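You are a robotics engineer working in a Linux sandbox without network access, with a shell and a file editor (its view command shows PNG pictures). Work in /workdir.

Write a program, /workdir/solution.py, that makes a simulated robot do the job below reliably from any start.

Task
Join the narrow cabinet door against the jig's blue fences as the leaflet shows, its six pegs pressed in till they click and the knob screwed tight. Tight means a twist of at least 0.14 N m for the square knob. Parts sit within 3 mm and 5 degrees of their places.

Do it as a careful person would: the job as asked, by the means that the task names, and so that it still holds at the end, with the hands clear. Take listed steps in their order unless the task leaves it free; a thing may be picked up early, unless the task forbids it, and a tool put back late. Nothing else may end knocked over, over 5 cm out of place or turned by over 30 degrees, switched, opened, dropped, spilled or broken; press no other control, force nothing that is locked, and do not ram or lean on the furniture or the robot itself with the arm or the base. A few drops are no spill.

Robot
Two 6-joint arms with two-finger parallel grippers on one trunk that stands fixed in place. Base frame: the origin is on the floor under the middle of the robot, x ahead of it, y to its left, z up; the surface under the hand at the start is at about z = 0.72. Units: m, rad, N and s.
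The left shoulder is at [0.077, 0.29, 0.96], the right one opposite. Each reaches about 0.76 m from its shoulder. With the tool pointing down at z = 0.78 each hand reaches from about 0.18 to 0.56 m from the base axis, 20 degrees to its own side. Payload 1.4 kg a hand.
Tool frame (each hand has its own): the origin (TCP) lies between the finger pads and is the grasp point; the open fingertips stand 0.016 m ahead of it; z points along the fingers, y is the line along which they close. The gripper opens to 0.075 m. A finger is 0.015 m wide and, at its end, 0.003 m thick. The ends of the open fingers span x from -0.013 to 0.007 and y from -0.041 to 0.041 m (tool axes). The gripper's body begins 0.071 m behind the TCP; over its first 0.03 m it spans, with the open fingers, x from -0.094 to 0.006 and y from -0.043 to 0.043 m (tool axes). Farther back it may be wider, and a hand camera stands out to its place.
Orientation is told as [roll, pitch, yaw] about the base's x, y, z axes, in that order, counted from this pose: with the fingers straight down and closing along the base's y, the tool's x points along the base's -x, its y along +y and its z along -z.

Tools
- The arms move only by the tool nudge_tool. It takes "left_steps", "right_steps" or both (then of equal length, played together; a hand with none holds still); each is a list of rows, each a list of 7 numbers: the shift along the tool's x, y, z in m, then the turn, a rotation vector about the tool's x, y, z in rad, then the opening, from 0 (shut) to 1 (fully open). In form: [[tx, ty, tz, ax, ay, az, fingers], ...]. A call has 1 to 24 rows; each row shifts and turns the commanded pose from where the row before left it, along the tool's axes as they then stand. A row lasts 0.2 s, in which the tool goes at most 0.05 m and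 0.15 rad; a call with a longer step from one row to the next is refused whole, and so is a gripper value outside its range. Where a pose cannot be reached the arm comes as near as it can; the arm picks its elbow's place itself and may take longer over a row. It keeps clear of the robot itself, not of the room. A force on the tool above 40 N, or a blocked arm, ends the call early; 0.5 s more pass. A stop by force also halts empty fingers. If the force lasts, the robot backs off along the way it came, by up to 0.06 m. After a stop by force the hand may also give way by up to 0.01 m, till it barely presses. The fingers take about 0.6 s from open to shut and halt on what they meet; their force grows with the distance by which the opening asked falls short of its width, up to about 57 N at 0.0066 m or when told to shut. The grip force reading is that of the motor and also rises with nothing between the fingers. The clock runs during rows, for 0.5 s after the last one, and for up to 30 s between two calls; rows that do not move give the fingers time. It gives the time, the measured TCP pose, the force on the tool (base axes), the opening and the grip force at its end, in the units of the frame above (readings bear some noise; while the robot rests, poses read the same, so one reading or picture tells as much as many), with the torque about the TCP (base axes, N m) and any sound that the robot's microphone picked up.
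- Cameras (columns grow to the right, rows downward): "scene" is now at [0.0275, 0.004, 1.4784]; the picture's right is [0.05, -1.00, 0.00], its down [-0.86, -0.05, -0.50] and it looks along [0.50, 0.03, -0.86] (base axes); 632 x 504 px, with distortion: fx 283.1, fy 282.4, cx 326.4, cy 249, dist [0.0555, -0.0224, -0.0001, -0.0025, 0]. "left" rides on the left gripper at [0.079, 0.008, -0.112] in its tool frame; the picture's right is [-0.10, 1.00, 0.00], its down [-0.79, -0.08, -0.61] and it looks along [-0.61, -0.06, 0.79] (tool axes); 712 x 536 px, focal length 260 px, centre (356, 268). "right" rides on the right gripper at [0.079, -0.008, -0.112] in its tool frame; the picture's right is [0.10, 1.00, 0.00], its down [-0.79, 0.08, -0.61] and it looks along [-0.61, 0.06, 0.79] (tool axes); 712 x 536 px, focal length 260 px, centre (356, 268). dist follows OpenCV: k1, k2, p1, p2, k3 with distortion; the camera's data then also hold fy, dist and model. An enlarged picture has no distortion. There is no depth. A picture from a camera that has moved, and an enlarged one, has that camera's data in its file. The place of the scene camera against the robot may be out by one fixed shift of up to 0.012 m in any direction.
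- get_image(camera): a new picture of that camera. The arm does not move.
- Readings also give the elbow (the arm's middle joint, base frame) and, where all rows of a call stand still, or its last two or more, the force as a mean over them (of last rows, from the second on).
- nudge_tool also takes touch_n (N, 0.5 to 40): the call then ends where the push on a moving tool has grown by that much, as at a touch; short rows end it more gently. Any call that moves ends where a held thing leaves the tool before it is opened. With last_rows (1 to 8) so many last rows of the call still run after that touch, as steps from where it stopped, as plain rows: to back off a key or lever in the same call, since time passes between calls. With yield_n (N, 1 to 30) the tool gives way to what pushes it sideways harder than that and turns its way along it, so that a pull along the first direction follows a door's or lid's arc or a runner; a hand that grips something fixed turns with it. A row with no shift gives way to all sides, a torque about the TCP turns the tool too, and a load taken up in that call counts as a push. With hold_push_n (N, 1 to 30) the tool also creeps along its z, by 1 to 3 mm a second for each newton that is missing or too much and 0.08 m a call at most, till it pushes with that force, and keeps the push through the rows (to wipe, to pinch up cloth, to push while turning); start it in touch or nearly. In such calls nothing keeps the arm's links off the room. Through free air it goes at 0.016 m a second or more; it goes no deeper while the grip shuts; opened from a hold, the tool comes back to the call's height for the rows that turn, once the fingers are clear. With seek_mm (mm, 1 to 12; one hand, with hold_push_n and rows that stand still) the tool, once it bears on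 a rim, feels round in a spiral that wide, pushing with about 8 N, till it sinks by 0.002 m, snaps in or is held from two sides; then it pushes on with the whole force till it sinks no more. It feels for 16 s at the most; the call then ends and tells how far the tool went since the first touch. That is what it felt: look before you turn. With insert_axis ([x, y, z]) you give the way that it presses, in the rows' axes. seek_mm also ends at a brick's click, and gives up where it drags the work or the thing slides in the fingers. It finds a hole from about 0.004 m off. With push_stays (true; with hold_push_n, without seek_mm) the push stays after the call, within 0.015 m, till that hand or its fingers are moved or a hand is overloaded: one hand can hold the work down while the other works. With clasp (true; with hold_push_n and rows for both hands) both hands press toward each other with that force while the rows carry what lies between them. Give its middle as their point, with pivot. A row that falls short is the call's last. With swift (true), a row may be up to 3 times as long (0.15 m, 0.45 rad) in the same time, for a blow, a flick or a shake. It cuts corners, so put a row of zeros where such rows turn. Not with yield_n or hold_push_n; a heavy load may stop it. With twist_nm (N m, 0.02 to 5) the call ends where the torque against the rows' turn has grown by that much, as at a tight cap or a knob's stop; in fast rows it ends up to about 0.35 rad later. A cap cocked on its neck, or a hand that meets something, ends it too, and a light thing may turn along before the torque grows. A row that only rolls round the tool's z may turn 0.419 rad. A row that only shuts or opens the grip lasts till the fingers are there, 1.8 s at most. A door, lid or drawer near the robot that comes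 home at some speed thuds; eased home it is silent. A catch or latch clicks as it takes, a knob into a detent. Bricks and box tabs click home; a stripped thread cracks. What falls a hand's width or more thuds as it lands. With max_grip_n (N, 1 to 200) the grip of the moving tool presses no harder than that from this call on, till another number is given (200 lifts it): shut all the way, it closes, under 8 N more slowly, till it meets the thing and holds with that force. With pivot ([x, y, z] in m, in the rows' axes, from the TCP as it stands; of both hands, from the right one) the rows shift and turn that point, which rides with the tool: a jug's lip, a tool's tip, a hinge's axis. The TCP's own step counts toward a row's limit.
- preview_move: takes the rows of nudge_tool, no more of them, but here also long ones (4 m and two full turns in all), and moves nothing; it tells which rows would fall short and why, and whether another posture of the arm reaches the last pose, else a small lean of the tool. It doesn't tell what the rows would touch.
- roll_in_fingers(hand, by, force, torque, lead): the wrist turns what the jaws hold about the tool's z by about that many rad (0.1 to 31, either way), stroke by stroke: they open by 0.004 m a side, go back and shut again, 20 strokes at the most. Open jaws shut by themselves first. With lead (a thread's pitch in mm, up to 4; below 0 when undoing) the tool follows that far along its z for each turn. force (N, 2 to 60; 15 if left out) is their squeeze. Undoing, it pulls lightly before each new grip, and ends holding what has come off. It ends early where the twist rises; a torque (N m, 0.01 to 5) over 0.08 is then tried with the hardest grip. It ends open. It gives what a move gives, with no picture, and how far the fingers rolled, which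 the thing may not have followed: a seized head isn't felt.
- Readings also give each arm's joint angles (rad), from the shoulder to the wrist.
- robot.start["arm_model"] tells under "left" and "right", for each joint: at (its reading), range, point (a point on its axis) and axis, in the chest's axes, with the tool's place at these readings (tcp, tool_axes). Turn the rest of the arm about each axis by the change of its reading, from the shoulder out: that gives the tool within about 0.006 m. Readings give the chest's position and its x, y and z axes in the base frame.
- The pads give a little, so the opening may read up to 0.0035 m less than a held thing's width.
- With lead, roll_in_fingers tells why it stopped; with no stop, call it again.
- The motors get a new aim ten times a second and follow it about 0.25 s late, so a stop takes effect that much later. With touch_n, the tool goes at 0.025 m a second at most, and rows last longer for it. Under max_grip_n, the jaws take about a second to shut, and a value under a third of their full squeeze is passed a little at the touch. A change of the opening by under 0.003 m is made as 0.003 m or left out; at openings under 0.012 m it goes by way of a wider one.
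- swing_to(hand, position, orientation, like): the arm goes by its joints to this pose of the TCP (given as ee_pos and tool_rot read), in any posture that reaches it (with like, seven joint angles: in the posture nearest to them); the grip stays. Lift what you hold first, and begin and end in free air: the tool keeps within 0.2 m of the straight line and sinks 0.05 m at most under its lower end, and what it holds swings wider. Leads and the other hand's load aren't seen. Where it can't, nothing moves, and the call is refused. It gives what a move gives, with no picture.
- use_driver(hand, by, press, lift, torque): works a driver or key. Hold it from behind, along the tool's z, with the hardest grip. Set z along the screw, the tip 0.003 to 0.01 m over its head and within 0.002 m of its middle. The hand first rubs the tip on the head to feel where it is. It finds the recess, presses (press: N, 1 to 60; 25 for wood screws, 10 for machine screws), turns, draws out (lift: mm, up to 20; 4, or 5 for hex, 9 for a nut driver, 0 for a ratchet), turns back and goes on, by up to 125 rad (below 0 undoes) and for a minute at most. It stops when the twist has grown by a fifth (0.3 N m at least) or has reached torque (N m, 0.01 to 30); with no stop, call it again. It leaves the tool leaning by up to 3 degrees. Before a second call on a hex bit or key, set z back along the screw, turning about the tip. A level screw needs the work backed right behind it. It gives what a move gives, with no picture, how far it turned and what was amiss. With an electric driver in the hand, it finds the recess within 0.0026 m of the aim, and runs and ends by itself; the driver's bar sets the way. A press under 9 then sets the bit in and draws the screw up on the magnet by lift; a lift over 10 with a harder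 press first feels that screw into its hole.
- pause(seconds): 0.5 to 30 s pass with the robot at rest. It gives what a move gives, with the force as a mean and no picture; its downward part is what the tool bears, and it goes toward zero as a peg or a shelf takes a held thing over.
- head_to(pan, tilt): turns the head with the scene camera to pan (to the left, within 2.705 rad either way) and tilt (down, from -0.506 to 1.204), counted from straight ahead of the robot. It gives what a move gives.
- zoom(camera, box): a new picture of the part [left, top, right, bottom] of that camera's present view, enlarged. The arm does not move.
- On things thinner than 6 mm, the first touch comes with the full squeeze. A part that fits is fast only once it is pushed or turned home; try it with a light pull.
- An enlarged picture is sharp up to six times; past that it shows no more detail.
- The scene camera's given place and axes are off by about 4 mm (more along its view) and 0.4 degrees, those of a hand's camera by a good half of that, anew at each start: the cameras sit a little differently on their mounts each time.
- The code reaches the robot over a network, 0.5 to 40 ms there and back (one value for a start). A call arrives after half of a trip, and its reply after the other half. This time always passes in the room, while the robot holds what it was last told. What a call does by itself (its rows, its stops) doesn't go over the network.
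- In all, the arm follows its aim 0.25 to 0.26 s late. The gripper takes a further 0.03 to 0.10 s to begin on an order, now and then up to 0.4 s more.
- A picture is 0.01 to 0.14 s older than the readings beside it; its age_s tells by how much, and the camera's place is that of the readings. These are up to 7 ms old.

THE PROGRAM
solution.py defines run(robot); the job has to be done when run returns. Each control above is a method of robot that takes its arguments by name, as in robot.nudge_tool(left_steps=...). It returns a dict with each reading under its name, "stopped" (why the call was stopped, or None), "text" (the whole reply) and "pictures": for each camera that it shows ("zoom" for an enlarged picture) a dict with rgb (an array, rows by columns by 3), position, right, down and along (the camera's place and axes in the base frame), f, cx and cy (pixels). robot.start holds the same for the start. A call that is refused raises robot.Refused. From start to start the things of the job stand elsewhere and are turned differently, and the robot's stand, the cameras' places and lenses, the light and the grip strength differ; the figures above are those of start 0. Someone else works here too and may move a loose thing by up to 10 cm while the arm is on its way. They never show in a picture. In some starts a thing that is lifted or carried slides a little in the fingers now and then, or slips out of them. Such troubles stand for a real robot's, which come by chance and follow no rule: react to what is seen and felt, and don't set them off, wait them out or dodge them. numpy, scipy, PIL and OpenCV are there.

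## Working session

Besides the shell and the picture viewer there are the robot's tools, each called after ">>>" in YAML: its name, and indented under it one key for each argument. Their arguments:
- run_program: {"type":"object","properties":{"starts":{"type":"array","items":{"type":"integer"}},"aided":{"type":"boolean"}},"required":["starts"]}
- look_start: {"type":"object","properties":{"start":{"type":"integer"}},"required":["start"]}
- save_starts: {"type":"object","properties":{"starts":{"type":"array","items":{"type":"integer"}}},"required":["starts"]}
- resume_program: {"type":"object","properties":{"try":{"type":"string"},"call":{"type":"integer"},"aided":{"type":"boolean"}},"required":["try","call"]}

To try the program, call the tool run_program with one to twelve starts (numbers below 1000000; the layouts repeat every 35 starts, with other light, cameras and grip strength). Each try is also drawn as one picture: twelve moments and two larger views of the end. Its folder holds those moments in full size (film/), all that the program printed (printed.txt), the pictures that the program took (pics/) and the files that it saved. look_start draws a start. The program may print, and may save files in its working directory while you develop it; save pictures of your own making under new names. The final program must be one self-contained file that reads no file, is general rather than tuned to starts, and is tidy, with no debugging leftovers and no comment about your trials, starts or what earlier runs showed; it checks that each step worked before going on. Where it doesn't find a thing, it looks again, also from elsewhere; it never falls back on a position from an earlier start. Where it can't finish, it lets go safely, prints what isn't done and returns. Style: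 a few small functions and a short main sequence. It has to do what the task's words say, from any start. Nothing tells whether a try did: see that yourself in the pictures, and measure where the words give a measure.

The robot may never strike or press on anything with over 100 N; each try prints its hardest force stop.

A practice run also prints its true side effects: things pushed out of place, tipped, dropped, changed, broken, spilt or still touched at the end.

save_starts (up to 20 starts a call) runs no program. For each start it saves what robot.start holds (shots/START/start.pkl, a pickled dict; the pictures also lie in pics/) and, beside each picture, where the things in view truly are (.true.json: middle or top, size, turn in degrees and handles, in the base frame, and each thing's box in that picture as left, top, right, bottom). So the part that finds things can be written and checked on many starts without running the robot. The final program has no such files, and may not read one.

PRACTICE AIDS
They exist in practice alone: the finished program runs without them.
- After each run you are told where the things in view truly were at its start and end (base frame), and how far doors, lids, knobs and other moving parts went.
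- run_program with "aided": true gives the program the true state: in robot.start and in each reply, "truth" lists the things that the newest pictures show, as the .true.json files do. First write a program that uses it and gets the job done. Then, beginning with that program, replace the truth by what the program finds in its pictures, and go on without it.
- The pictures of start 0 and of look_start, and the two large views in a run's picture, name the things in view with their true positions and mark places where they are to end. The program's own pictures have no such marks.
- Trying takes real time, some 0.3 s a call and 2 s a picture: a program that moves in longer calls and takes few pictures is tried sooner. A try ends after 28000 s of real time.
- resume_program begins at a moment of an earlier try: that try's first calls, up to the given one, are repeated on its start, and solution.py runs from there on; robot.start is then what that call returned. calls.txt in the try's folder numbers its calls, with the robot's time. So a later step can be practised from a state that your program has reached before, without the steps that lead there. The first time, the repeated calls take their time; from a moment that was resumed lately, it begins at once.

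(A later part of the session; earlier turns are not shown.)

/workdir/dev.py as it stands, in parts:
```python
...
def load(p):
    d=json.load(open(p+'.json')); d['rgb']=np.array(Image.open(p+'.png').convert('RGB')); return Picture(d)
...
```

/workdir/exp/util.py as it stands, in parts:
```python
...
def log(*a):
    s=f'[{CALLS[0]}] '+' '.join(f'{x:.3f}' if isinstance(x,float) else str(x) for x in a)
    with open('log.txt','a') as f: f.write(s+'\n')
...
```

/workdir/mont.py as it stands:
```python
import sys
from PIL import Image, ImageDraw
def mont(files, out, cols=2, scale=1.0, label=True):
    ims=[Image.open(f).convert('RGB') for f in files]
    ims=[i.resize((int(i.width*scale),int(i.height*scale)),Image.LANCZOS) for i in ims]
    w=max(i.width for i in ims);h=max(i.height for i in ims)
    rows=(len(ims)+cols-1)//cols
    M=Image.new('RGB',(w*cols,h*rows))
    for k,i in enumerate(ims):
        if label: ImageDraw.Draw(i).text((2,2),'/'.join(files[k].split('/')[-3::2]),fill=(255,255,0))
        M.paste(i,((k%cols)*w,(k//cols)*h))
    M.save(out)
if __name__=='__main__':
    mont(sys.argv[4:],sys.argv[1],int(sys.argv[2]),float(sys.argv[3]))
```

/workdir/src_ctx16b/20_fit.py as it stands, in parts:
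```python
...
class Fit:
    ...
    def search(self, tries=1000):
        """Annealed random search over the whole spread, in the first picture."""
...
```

```bash
cd /workdir && R=runs/055_start221; python mont.py /tmp/m.png 3 0.7 $R/o194_* $R/o195_* $R/o197_* $R/o201_* $R/o218_* $R/o220_*; grep -v '^\[[0-9]*\]   press' $R/log.txt | awk -F'[][]' '$2>=1404 && $2<=1444' | cut -c1-200 | head -20;  awk -F'[][]' '$2>=1404 && $2<=1446' $R/log.txt | cut -c1-150 | grep press; R=runs/055_start220; python mont.py /tmp/m2.png 3 0.7 $R/o147_* $R/o148_* $R/o149_* $R/o150_* $R/o158_* $R/o159_* $R/o160_* $R/o172_* $R/o173_*
```

```text
[1404] o194 look right 0.82 arm [-0.2  0.3  0.3  0.3 -0.1  0.1] stile 0.86 [-0.3  0.1 -0.1]
[1416] depth peg 59 0 [-1.23 -2.37  1.95] [-2.  -2.2  7.3]
[1419] o195 look right 0.30 arm [-0.6 -0.2 -0.8 -0.1  0.   0. ] stile 0.09 [-0.7  0.8  0. ]
[1420] o196 hold peg 0.78 w12.5 [ 0.1 -0.   0.1  0.1  0.  -0.3]
[1444] o197 look right 0.40 arm [ 0.2 -0.2 -2.2 -0.1  0.1  0.1] stile 0.13 [-1.  -2.4  0.1]
[1444] TROUBLE bring_over < fit_in < set_peg < go_on < attempt Trouble('the stile is not where it was')
[1404]   press [  0.2  -0.7 -10.9] flex [0. 0. 0.] [-0.8 -2.5  0.5] 
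[1405]   press [  0.1  -0.9 -11.3] flex [0.1 0.2 0.3] [-0.7 -1.3  1.5] 
[1406]   press [ 0.5  0.1 -8.4] flex [0. 0. 0.] [-0.5  0.   0.4] 
[1407]   press [ 1.3  1.4 -6.4] flex [0. 0. 0.] [0.6 0.6 0.1] 
[1408]   press [ 0.9  1.7 -5.7] flex [0. 0. 0.] [ 0.  -0.2  0.5] 
[1409]   press [ 0.6  0.9 -6.3] flex [0.2 0.3 0.4] [-1.1 -1.9  1.7] 
[1410]   press [ 0.4  0.7 -6. ] flex [0.3 0.4 0.6] [-1.  -1.6  1.9] 
[1411]   press [-0.8 -0.7 -4.9] flex [0.6 1.  1.4] [-2.3 -3.   3.2] 
[1412]   press [-0.7 -0.4 -4.5] flex [0.6 0.9 1.2] [-1.4 -1.3  3. ] 
[1413]   press [-1.1 -1.1 -4.7] flex [0.9 1.3 1.8] [-2.  -2.9  4. ] 
[1414]   press [-0.8 -0.6 -3.6] flex [0.8 1.3 1.8] [-1.1 -3.1  3.9] 
[1415]   press [-0.8 -1.3 -4.1] flex [1.1 1.7 2.4] [-0.5 -1.4  4.9] 
[1416]   press [-1.2 -2.4 -4.1] flex [1.8 2.8 3.8] [-2.  -2.2  7.3] 
[1421]   press [5.7 8.5 4.3] flex [0. 0. 0.] [ 0.3  0.3 -2.2] 
[1422]   press [5.5 8.6 4.3] flex [0. 0. 0.] [-0.3  0.1 -1.5] 
[1423]   press [3.2 7.8 2.4] flex [0. 0. 0.] [-1.5  0.3 -3.5] 
[1424]   press [2.3 7.5 2. ] flex [0. 0. 0.] [-2.4 -1.9 -1.7] 
[1425]   press [1.8 7.  2.7] flex [0. 0. 0.] [-0.9 -1.  -2.3] 
[1426]   press [0.3 6.1 2.1] flex [0. 0. 0.] [-2.6 -2.6 -1.9] 
[1427]   press [0.3 5.6 3.5] flex [0. 0. 0.] [-1.9 -3.3 -2. ] 
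[1428]   press [0.3 5.5 3.5] flex [0. 0. 0.] [-1.9 -2.3 -1.3] 
[1429]   press [0.5 5.2 3.4] flex [0. 0. 0.] [-1.3 -3.3 -1.2] 
[1430]   press [1.1 4.8 3.4] flex [0. 0. 0.] [-0.6 -1.3 -1.3] 
[1431]   press [1.2 4.4 3.9] flex [0. 0. 0.] [-0.7 -3.3 -1.7] 
[1432]   press [1.3 2.7 2.3] flex [0. 0. 0.] [-1.9 -3.5 -2.2] 
[1433]   press [0.9 1.2 2. ] flex [0. 0. 0.] [-1.2 -4.1 -0.9] 
[1434]   press [0.9 1.1 1.9] flex [0. 0. 0.] [-1.6 -2.4 -2. ] 
[1435]   press [1.  1.3 2.2] flex [0. 0. 0.] [-0.1  0.2 -2.5] 
[1436]   press [0.9 1.3 2. ] flex [0. 0. 0.] [-0.4 -1.1 -2.9] 
[1437]   press [0.8 1.2 1.9] flex [0. 0. 0.] [-1.3 -0.9 -3.1] 
[1438]   press [1.1 1.1 2. ] flex [0. 0. 0.] [ 0.  -0.1 -2.8] 
[1439]   press [1.  1.1 1.9] flex [0. 0. 0.] [-1.3 -1.3 -3.4] 
[1440]   press [0.6 0.8 1.5] flex [0. 0. 0.] [-1.7 -2.  -2.6] 
[1441]   press [0.6 0.8 1.4] flex [0. 0. 0.] [-2.2 -0.8 -2.4] 
[1442]   press [0.6 0.7 1.2] flex [0. 0. 0.] [-1.  -1.2 -3.2] 
```

View /tmp/m.png

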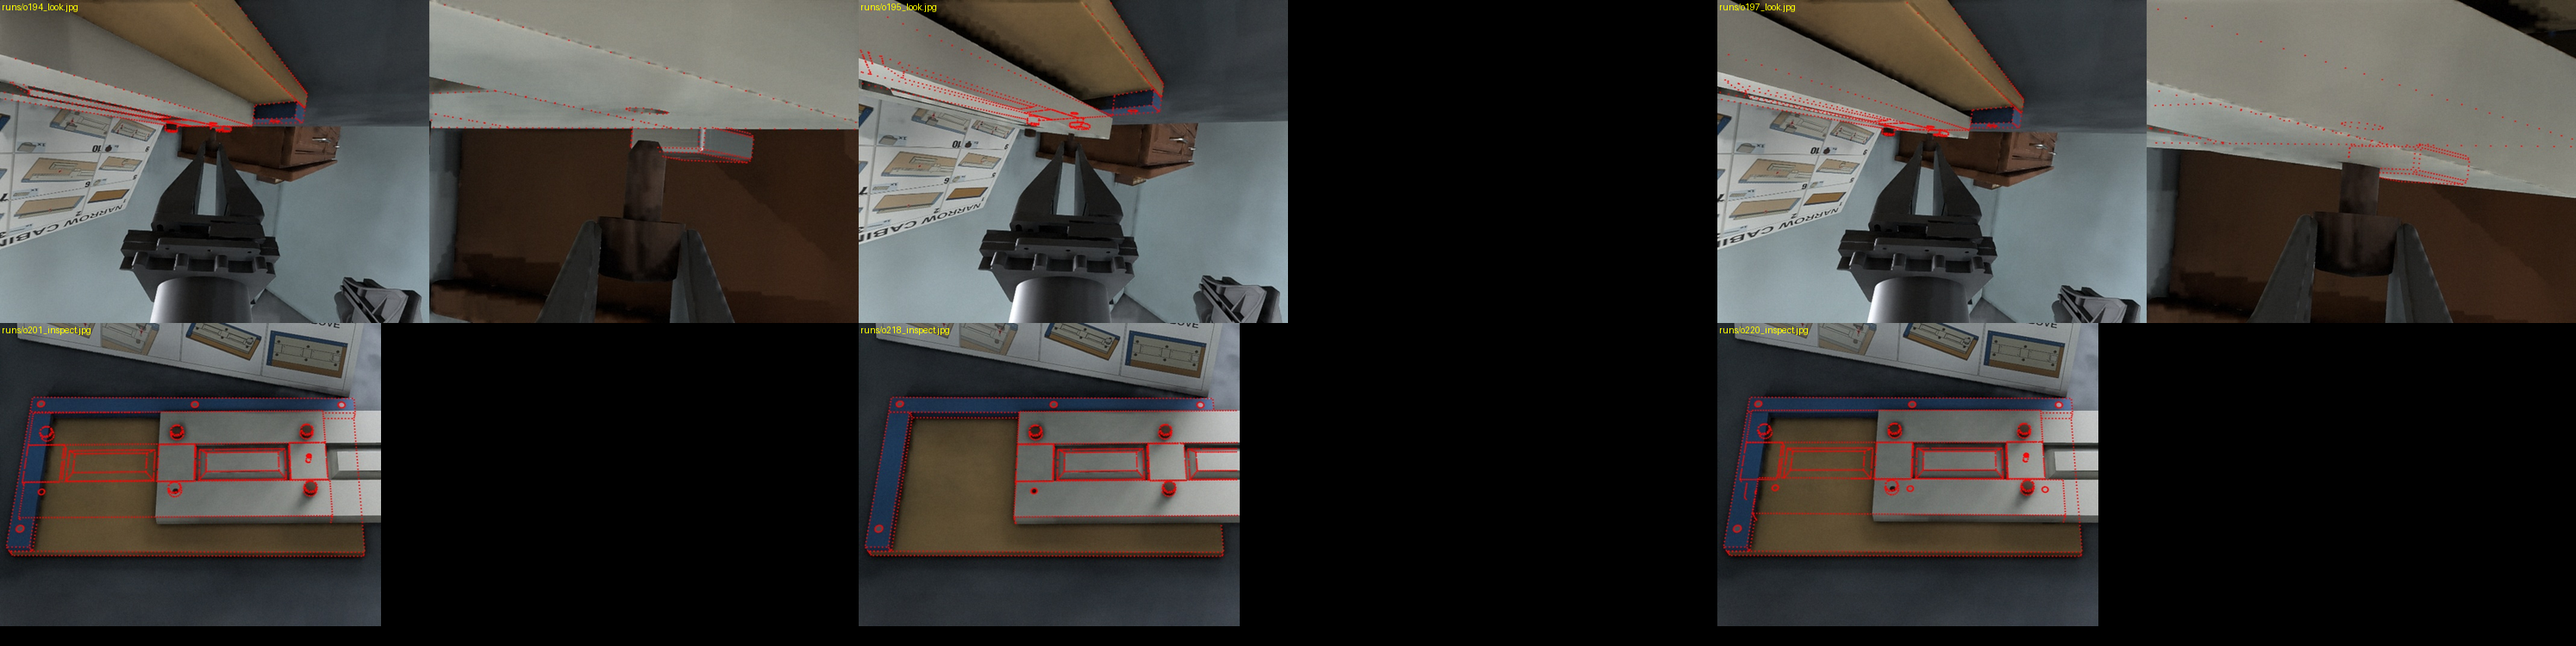

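View /tmp/m2.png

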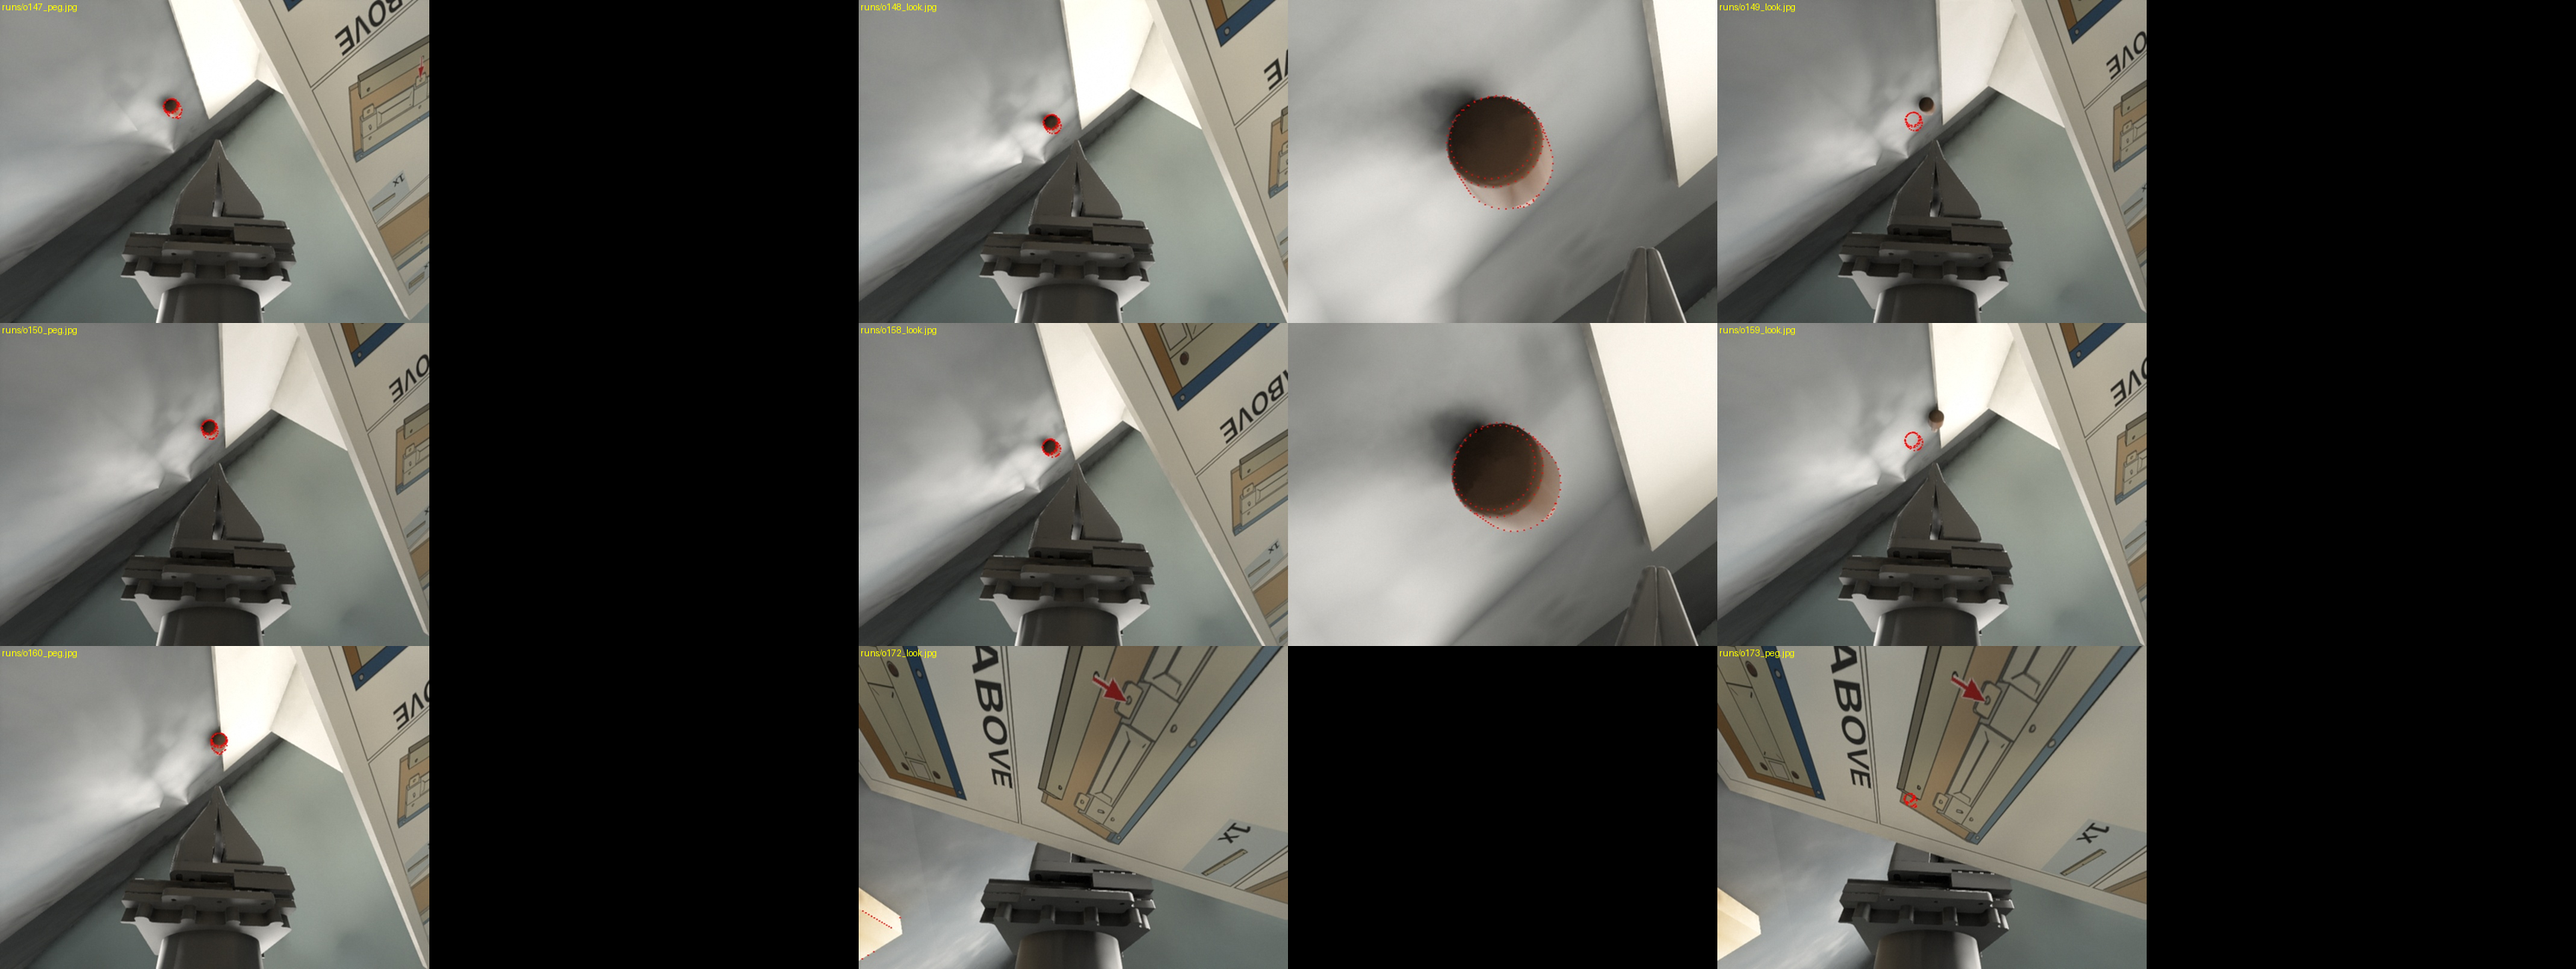

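```bash
cd /workdir && awk -F'[][]' '$2>=1096 && $2<=1126' runs/055_start220/log.txt | cut -c1-150;  awk -F'[][]' '$2>=1151 && $2<=1164' runs/055_start220/log.txt | cut -c1-150; python - <<'EOF'
import pickle,glob,numpy as np
for f in sorted(glob.glob('runs/055_start220/found*.pkl'))[:6]:
    d=pickle.load(open(f,'rb')); print(f[-12:],d['call'],[(k,(T[:3,3]*1000).round().tolist(),round(np.degrees(np.arctan2(T[1,2],T[0,2])))) for k,T in d['loose'] if k=='peg'])
EOF
```

```text
[1096] o148 look right 0.83 arm [-0.2 -0.3  1.5  0.  -0.   0. ] peg 0.83 [-0.1  0.3 -1.7]
[1097]   press [ -1.2  -0.6 -16.3] flex [0. 0. 0.] [-0.2 -0.4  0.2] 
[1098]   press [ -1.   -0.6 -16.1] flex [0. 0. 0.] [0.1 0.3 1. ] 
[1099]   press [ -1.2  -0.4 -15.3] flex [0.  0.  0.1] [-3.7  0.5  1.1] 
[1100]   press [  0.9  -0.4 -11.6] flex [0. 0. 0.] [-0.5 -0.7  0.5] 
[1101]   press [ 1.1 -0.1 -9.6] flex [0.3 0.1 0.5] [-2.1 -0.1  1.8] 
[1102]   press [ 1.4  0.1 -6.3] flex [0. 0. 0.] [-3.3  0.1  1. ] 
[1103]   press [ 1.4  0.1 -5. ] flex [0. 0. 0.] [-3.7 -0.3  0.7] 
[1104]   press [-1.9 -0.1 -6.4] flex [0.1 0.  0.2] [-4.1 -0.3  1.3] 
[1105]   press [-2.3 -0.1 -7.4] flex [0.1 0.  0.1] [-4.3  0.4  1.2] 
[1106]   press [ 1.6 -0.  -1.3] flex [0. 0. 0.] [ 3.2  0.3 -0.9] 
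[1107]   press [-3.4 -0.  -9.6] flex [0. 0. 0.] [-1.8 -0.1  0.2] 
[1108]   press [-1.5  0.  -6.9] flex [0. 0. 0.] [ 0.7 -0.3  0.7] 
[1109]   press [-1.6  0.8 -6.2] flex [0. 0. 0.] [ 0.7  0.  -0.5] 
[1110]   press [1.3 0.5 0.2] flex [0. 0. 0.] [ 3.8  0.7 -1.2] 
[1111]   press [-1.1  0.4 -4.1] flex [0. 0. 0.] [-2.3 -0.7  0.8] 
[1112]   press [-1.1  0.3 -3.9] flex [0.  0.  0.1] [-2.3  0.1  1.1] 
[1113]   press [-1.9  0.2 -2.3] flex [0.1 0.1 0.2] [-2.7  0.4  1.4] 
[1114]   press [0.7 0.2 2. ] flex [0. 0. 0.] [ 1.7  0.2 -0.9] 
[1115]   press [4.2 0.4 7.3] flex [0. 0. 0.] [ 3.1 -0.6 -1.6] 
[1116]   press [5.3 0.4 6.5] flex [0. 0. 0.] [ 3.2 -0.6 -2. ] 
[1117]   press [5.1 0.5 6.2] flex [0. 0. 0.] [ 0.2  0.4 -1.1] 
[1118]   press [4.1 0.4 4.4] flex [0. 0. 0.] [ 1.3 -0.5 -1.8] 
[1119]   press [3.6 0.3 3.5] flex [0. 0. 0.] [ 4.1 -0.1 -1. ] 
[1120]   press [4.5 0.4 4.2] flex [0. 0. 0.] [ 3.9  0.1 -1.5] 
[1121]   press [4.6 0.3 4.1] flex [0. 0. 0.] [ 0.1 -1.1 -0.2] 
[1122]   press [-1.8 -0.2 -5.5] flex [0. 0. 0.] [-2.1 -0.4  0.9] 
[1123]   press [ 2.3 -0.1  2.6] flex [0. 0. 0.] [1.5 0.  0.3] 
[1124]   press [ 0.4 -0.1 -0.5] flex [0. 0. 0.] [-2.5 -1.   1. ] 
[1125] dragging [-1.04 -3.25 12.49] [-0.9  0.6  1.7]
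[1126] drawn right peg 4 [-10.   -17.32   0.  ] 52 [-1.19 -4.03 11.6 ] [-2.9  1.1  1.1]
[1151] o158 look right 0.79 arm [-0.6 -0.6  1.   0.  -0.   0. ] peg 0.79 [ 0.2  0.6 -1.6]
[1152]   press [  0.7   0.4 -14.1] flex [0. 0. 0.] [-0.8 -0.2  0.9] 
[1153]   press [ 2.1  0.7 -9.4] flex [0. 0. 0.] [-3.3  0.5  0.7] 
[1154]   press [ 1.9  0.2 -9.4] flex [0. 0. 0.] [-2.   0.2 -0.6] 
[1155]   press [ -0.6   0.3 -12. ] flex [0. 0. 0.] [-4.5 -0.1  0.1] 
[1156]   press [ -0.2   0.1 -11.1] flex [0.  0.  0.1] [-1.6  0.   1.1] 
[1157]   press [-0.1  0.1 -9.5] flex [0.1 0.  0.2] [-0.1  0.5  1.3] 
[1158]   press [ 0.9 -0.3 -5.4] flex [0.3 0.1 0.4] [-3.7 -0.2  1.7] 
[1159]   press [-0.8 -0.3 -5.9] flex [0.1 0.  0.2] [-3.8 -0.8  1.3] 
[1160]   press [-0.4 -0.2 -4.8] flex [0.1 0.  0.1] [-3.2  0.4  1.2] 
[1161]   press [ 0.4 -0.1 -2.5] flex [0.1 0.  0.2] [-3.5 -0.6  1.3] 
[1162]   press [ 0.3 -0.1 -0.2] flex [0.4 0.2 0.7] [-3.  -0.2  2.1] 
[1163] dragging [-2.83  0.22 11.19] [-2.9 -0.2  2.7]
[1164] drawn right peg 4 [ -0. -20.   0.] 52 [-3.2  -0.55 10.03] [-2.2  0.2  1.4]
found001.pkl 10 [('peg', [722.0, -198.0, 727.0], 178), ('peg', [452.0, -158.0, 727.0], 118), ('peg', [500.0, -216.0, 743.0], 0), ('peg', [620.0, -248.0, 727.0], 162), ('peg', [386.0, -337.0, 727.0], 63), ('peg', [738.0, -289.0, 727.0], 89)]
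found154.pkl 1140 [('peg', [716.0, -186.0, 727.0], -177)]
found161.pkl 1174 []
found164.pkl 1183 [('peg', [717.0, -172.0, 727.0], 166)]
found167.pkl 1199 [('peg', [717.0, -172.0, 727.0], 167)]
found168.pkl 1206 []
```

```bash
cd /workdir && cat > /tmp/d.py <<'EOF'
import glob,re
for f in sorted(glob.glob('runs/04[5-9]_*/log.txt')+glob.glob('runs/05*/log.txt')):
    L=[l for l in open(f) if '  press' not in l]
    for i,l in enumerate(L):
        m=re.search(r'depth (\w+) (-?\d+) (\S+) \[ *(\S+) +(\S+) +([-\d.]+) *\]',l)
        if m and float(m[6])<3.0:
            nxt=[re.search(r'look \w+ ([\d.]+) arm (\[[^]]*\]) \w+(?: rail)? ([\d.]+)',x) for x in L[i+1:i+4]]; nxt=[n for n in nxt if n]
            print(f[5:-8],m[1],'tilt',m[2],'aside',m[3],'d',m[6],'| next look',nxt[0].groups() if nxt else L[i+1][:60].strip())
EOF
python /tmp/d.py | tail -50; grep -n "def search" -A28 src/20_fit.py; grep -n "def move_group" -A12 src/20_fit.py; cat t_groove.py | head -20
```

```text
048_start135 peg tilt 57 aside 0 d 2.91 | next look ('0.87', '[ 0.2 -0.2  0.3 -0.  -0.  -0.1]', '0.95')
048_start135 knob tilt 29 aside 0 d -0.92 | next look ('0.87', '[-0.1  0.1 -0.8  0.  -0.   0. ]', '0.79')
048_start137 knob tilt 28 aside 0 d -0.16 | next look ('0.88', '[-0.2 -0.7  0.1 -0.1 -0.   0. ]', '0.76')
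048_start137 knob tilt 29 aside 0.002 d 0.02 | next look ('0.87', '[-0.3  0.  -0.5  0.  -0.   0.1]', '0.77')
048_start138 peg tilt 59 aside 0 d 1.83 | next look ('0.86', '[-0.1  1.3 -0.4 -0.   0.   0.1]', '0.88')
050_start143 peg tilt -42 aside 0 d 0.54 | next look ('0.86', '[ 0.1  0.5 -0.4  0.1  0.   0. ]', '0.91')
050_start143 peg tilt -41 aside 0.002 d 0.61 | next look ('0.86', '[-0.5  1.4 -0.   0.1  0.   0.1]', '0.85')
050_start146 peg tilt 56 aside 0 d 2.91 | next look ('0.87', '[ 0.3 -0.5 -0.1 -0.   0.   0. ]', '0.95')
050_start151 knob tilt 19 aside 0 d -0.54 | next look ('0.89', '[-0.3 -0.2 -0.3  0.   0.   0. ]', '0.81')
050_start151 knob tilt 19 aside 0.002 d 0.25 | next look ('0.89', '[ 0.   0.  -0.4  0.  -0.   0. ]', '0.79')
050_start165 peg tilt 30 aside 0 d -0.22 | next look ('0.83', '[-0.   0.7  0.   0.  -0.1  0. ]', '0.88')
050_start166 peg tilt 60 aside 0 d 2.37 | next look ('0.81', '[ 0.   0.  -0.  -0.  -0.  -0.1]', '0.90')
051_start178 peg tilt 58 aside 0 d 2.36 | next look ('0.87', '[ 0.1 -0.3 -0.  -0.   0.1 -0. ]', '0.91')
051_start178 peg tilt 56 aside 0.002 d -1.57 | next look ('0.87', '[ 0.4  0.2  0.1 -0.  -0.1  0.1]', '0.92')
051_start181 peg tilt 60 aside 0 d 2.28 | next look ('0.80', '[ 0.1  0.6  0.3  0.1 -0.   0. ]', '0.92')
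051_start181 peg tilt 62 aside 0.002 d -0.5 | next look ('0.80', '[-0.  -1.  -0.1 -0.  -0.  -0. ]', '0.97')
051_start181 peg tilt 60 aside -0.002 d 2.13 | next look ('0.81', '[ 0.1  0.7  0.   0.1 -0.   0.1]', '0.96')
051_start185 peg tilt 61 aside 0 d -0.97 | next look ('0.82', '[ 1.2 -0.3  0.3 -0.1 -0.  -0.2]', '0.86')
051_start193 peg tilt -37 aside 0 d 0.72 | next look ('0.91', '[-0.6 -0.9 -0.5 -0.1  0.1 -0.1]', '0.92')
051_start193 peg tilt -36 aside 0.002 d 1.86 | next look ('0.94', '[-0.6 -1.  -0.2 -0.1  0.1 -0.1]', '0.94')
051_start193 peg tilt -35 aside -0.002 d 1.5 | next look ('0.93', '[-0.1  0.2 -0.1  0.  -0.   0.1]', '0.94')
051_start193 peg tilt -36 aside 0 d 0.22 | next look ('0.90', '[-0.3 -0.2 -0.2  0.   0.  -0.1]', '0.89')
051_start193 peg tilt -36 aside 0.004 d 1.32 | next look ('0.93', '[ 0.1  0.9 -0.1  0.   0.   0.1]', '0.96')
051_start193 peg tilt -37 aside -0.004 d 1.51 | next look [1023] TROUBLE fit_in < set_peg < go_on < attempt Trouble('t
051_start193 peg tilt 60 aside 0 d -1.46 | next look ('0.82', '[-0.2 -0.1  0.4 -0.1 -0.  -0.1]', '0.90')
051_start193 peg tilt 60 aside 0.002 d -0.52 | next look ('0.82', '[-0.5  0.2 -0.1 -0.1  0.  -0. ]', '0.89')
051_start203 peg tilt 61 aside 0 d -0.72 | next look ('0.77', '[ 0.9 -0.9  0.1 -0.1 -0.1 -0. ]', '0.83')
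051_start209 peg tilt 61 aside 0 d 1.08 | next look ('0.84', '[ 0.5  1.8 -0.2 -0.1  0.   0.1]', '0.89')
051_start209 knob tilt 18 aside 0 d 0.83 | next look ('0.77', '[ 0.3 -0.7 -0.4  0.1  0.  -0.1]', '0.70')
055_start211 peg tilt 60 aside 0 d 2.44 | next look ('0.92', '[ 0.4  0.3 -0.   0.1 -0.   0.1]', '0.89')
055_start211 peg tilt 61 aside 0 d 2.7 | next look ('0.79', '[-0.3 -1.   0.2  0.   0.1 -0.1]', '0.92')
055_start212 peg tilt 19 aside 0 d 2.82 | next look ('0.86', '[-0.6  1.4 -0.1 -0.1 -0.   0.1]', '0.93')
055_start214 peg tilt 58 aside 0 d 0.23 | next look ('0.88', '[ 0.1  0.1 -0.3  0.   0.   0. ]', '0.91')
055_start214 peg tilt -41 aside 0 d 2.26 | next look ('0.84', '[-0.6  1.1 -0.  -0.   0.1  0.1]', '0.68')
055_start214 peg tilt -41 aside 0.002 d 1.22 | next look ('0.88', '[-0.5  1.  -0.4  0.   0.1  0. ]', '0.68')
055_start214 peg tilt -40 aside -0.002 d 1.24 | next look ('0.86', '[-0.1  0.3 -0.4 -0.1  0.1  0. ]', '0.71')
055_start214 peg tilt -40 aside 0 d 1.29 | next look ('0.86', '[-0.2  0.4 -0.3 -0.1  0.   0. ]', '0.67')
055_start214 peg tilt -41 aside 0.004 d 0.5 | next look ('0.87', '[ 0.4 -0.4  0.1 -0.   0.  -0.1]', '0.71')
055_start214 peg tilt -42 aside -0.004 d 0.46 | next look [1054] TROUBLE fit_in < set_peg < go_on < attempt Trouble('t
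055_start215 peg tilt 19 aside 0 d -0.23 | next look ('0.85', '[ 0.6 -0.5  0.2  0.  -0.  -0.1]', '0.83')
055_start215 peg tilt 19 aside 0.002 d -0.14 | next look ('0.88', '[ 0.3  0.6  0.5  0.1 -0.   0. ]', '0.89')
055_start215 peg tilt -39 aside 0 d 0.31 | next look ('0.84', '[ 0.5 -0.7 -0.4 -0.  -0.  -0.1]', '0.93')
055_start219 peg tilt -42 aside 0 d 2.87 | next look ('0.56', '[ 0.2 -0.9 -1.4  0.2  0.2 -0.1]', '0.56')
055_start221 peg tilt 60 aside 0 d 2.63 | next look ('0.84', '[-0.3 -0.2 -1.   0.  -0.1  0.1]', '0.86')
055_start221 peg tilt 59 aside 0 d 1.95 | next look ('0.30', '[-0.6 -0.2 -0.8 -0.1  0.   0. ]', '0.09')
055_start222 peg tilt 47 aside 0 d 0.53 | next look ('0.87', '[-0.9 -0.3  0.2 -0.   0.1  0.1]', '0.99')
055_start222 peg tilt 48 aside 0.002 d 1.14 | next look ('0.89', '[ 0.3 -0.6 -0.1 -0.  -0.   0.1]', '0.98')
055_start228 knob tilt 27 aside 0 d 0.14 | next look ('0.88', '[-1.   0.3 -0.3  0.  -0.  -0.1]', '0.84')
055_start228 knob tilt 27 aside 0.002 d 1.02 | next look ('0.87', '[-0.1 -0.8 -0.2 -0.1 -0.   0. ]', '0.84')
055_start236 peg tilt -43 aside 0 d 2.24 | next look ('0.58', '[-0.  -0.5 -0.8  0.2  0.2  0. ]', '0.46')
147:    def search(self, tries=1000):
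148-        """Annealed random search over the whole spread, in the first picture."""
149-        picture = self.pictures[0]
150-        pixels, normals, _, owner, _, slope = self.project(picture, self.visible())
151-        if len(pixels) < 10:
152-            return self
153-        share = np.bincount(owner)[owner] ** -0.5
154-        some = RANDOM.choice(len(pixels), min(300, len(pixels)), replace=False, p=share / share.sum())
155-        pixels, normals, slope = pixels[some], normals[some], slope[some]
156-        facing, distances = facing_of(normals), picture.distances
157-        across = np.einsum("ni,nik->nk", normals, slope)
158-        stiffness = across.T @ across / len(across)
159-        guesses = RANDOM.normal(size=(tries, len(self.guess))) * 1.3
160-        guesses[0] = self.guess
161-        for blur in np.geomspace(max(3.0, np.trace(stiffness) ** 0.5 / 2.5), 2, 9):
162-            moved = pixels + ((guesses - self.guess) @ slope.reshape(-1, len(self.guess)).T).reshape(tries, -1, 2)
163-            column, row = moved.clip(0, picture.size - 1).round().astype(int).transpose(2, 0, 1)
164-            closeness = np.exp(-0.5 * (distances[facing, row, column] / blur) ** 2).mean(1)
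165-            score = 70 * closeness - 0.5 * (guesses ** 2).sum(1)
166-            best = guesses[score.argmax()]
167-            odds = np.exp((score - score.max()) / 2.5)
168-            step = np.linalg.cholesky(np.linalg.inv(4 * np.eye(len(best)) + 1.5 * stiffness / blur ** 2))
169-            guesses = guesses[RANDOM.choice(tries, tries, p=odds / odds.sum())]
170-            guesses += RANDOM.normal(size=guesses.shape) @ step.T
171-            guesses[0] = best
172-        self.guess = best
173-        return self
174-
175-    def refine(self, reaches=(7, 5, 4, 3, 3)):
106:    def move_group(self):
107-        for thing, T in [(thing, twisted(thing.pose, self.shared(thing) @ self.guess)) for thing in self.group]:
108-            thing.pose = T
109-
110-    def visible(self):
111-        carrier, *poses = self.poses()
112-        eye = (carrier @ self.mount)[:3, 3]
113-        blockers = [(t.shape, T) for t, T in zip(self.things, poses)] + [(t.shape, t.pose) for t in self.cover]
114-        result = []
115-        for thing, T in zip(self.things, poses):
116-            chosen = np.flatnonzero(thing.shape.outline(apply(inverse(T), eye)))
117-            sight = (T[:3, 3] - eye) / norm(T[:3, 3] - eye)
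118-            for shape, at in blockers:
"""re-run find_loose for the last lost part on recorded surveys"""
from mk_real import *
def debug(w,*a):
    if w=='fallen': print('   ',[(round(float(s),2),round(float(t.match),2),round(np.arccos(min(1,t.pose[2,2]))/DEG)) for s,t in sorted(a[1],key=lambda o:-o[0])[:2]])
import dev; dev.debug=debug
for f in sys.argv[1:]:
    d,pic=load_found(f); kind=[k for k,T in d['lost'] if k!='peg'][-1]
    b=Bench.__new__(Bench); b.arms=[]; b.jig,b.leaflet=Thing('jig',d['jig']),Thing('leaflet',d['leaflet']); b.left=1
    b.joined=[Thing(*t) for t in d['joined']]; b.lost=[Thing(*t) for t in d['lost']]
    loose=[Thing(*t) for t in d['loose']]; same=[t for t in loose if t.kind==kind]; last=[t for t in b.lost if t.kind==kind][-1]
    old=min(same,key=lambda t:norm(t.place-last.place)) if same else None
    b.loose=[t for t in loose if t is not old and t.kind!='peg']; n=len(b.loose)
    print(f[5:],kind,old and ((old.place*1000).round(),round(np.arccos(min(1,old.pose[2,2]))/DEG)))
    b.find_loose(b.overview(pic,d['camera'],[TRUNK]))
    print('   ->',[(t.kind,(t.place*1000).round().tolist(),round(np.arccos(min(1,t.pose[2,2]))/DEG),round(heading(t.pose)/DEG,1),round(float(t.match),2)) for t in b.loose[n:] if t.kind!='peg'])
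```

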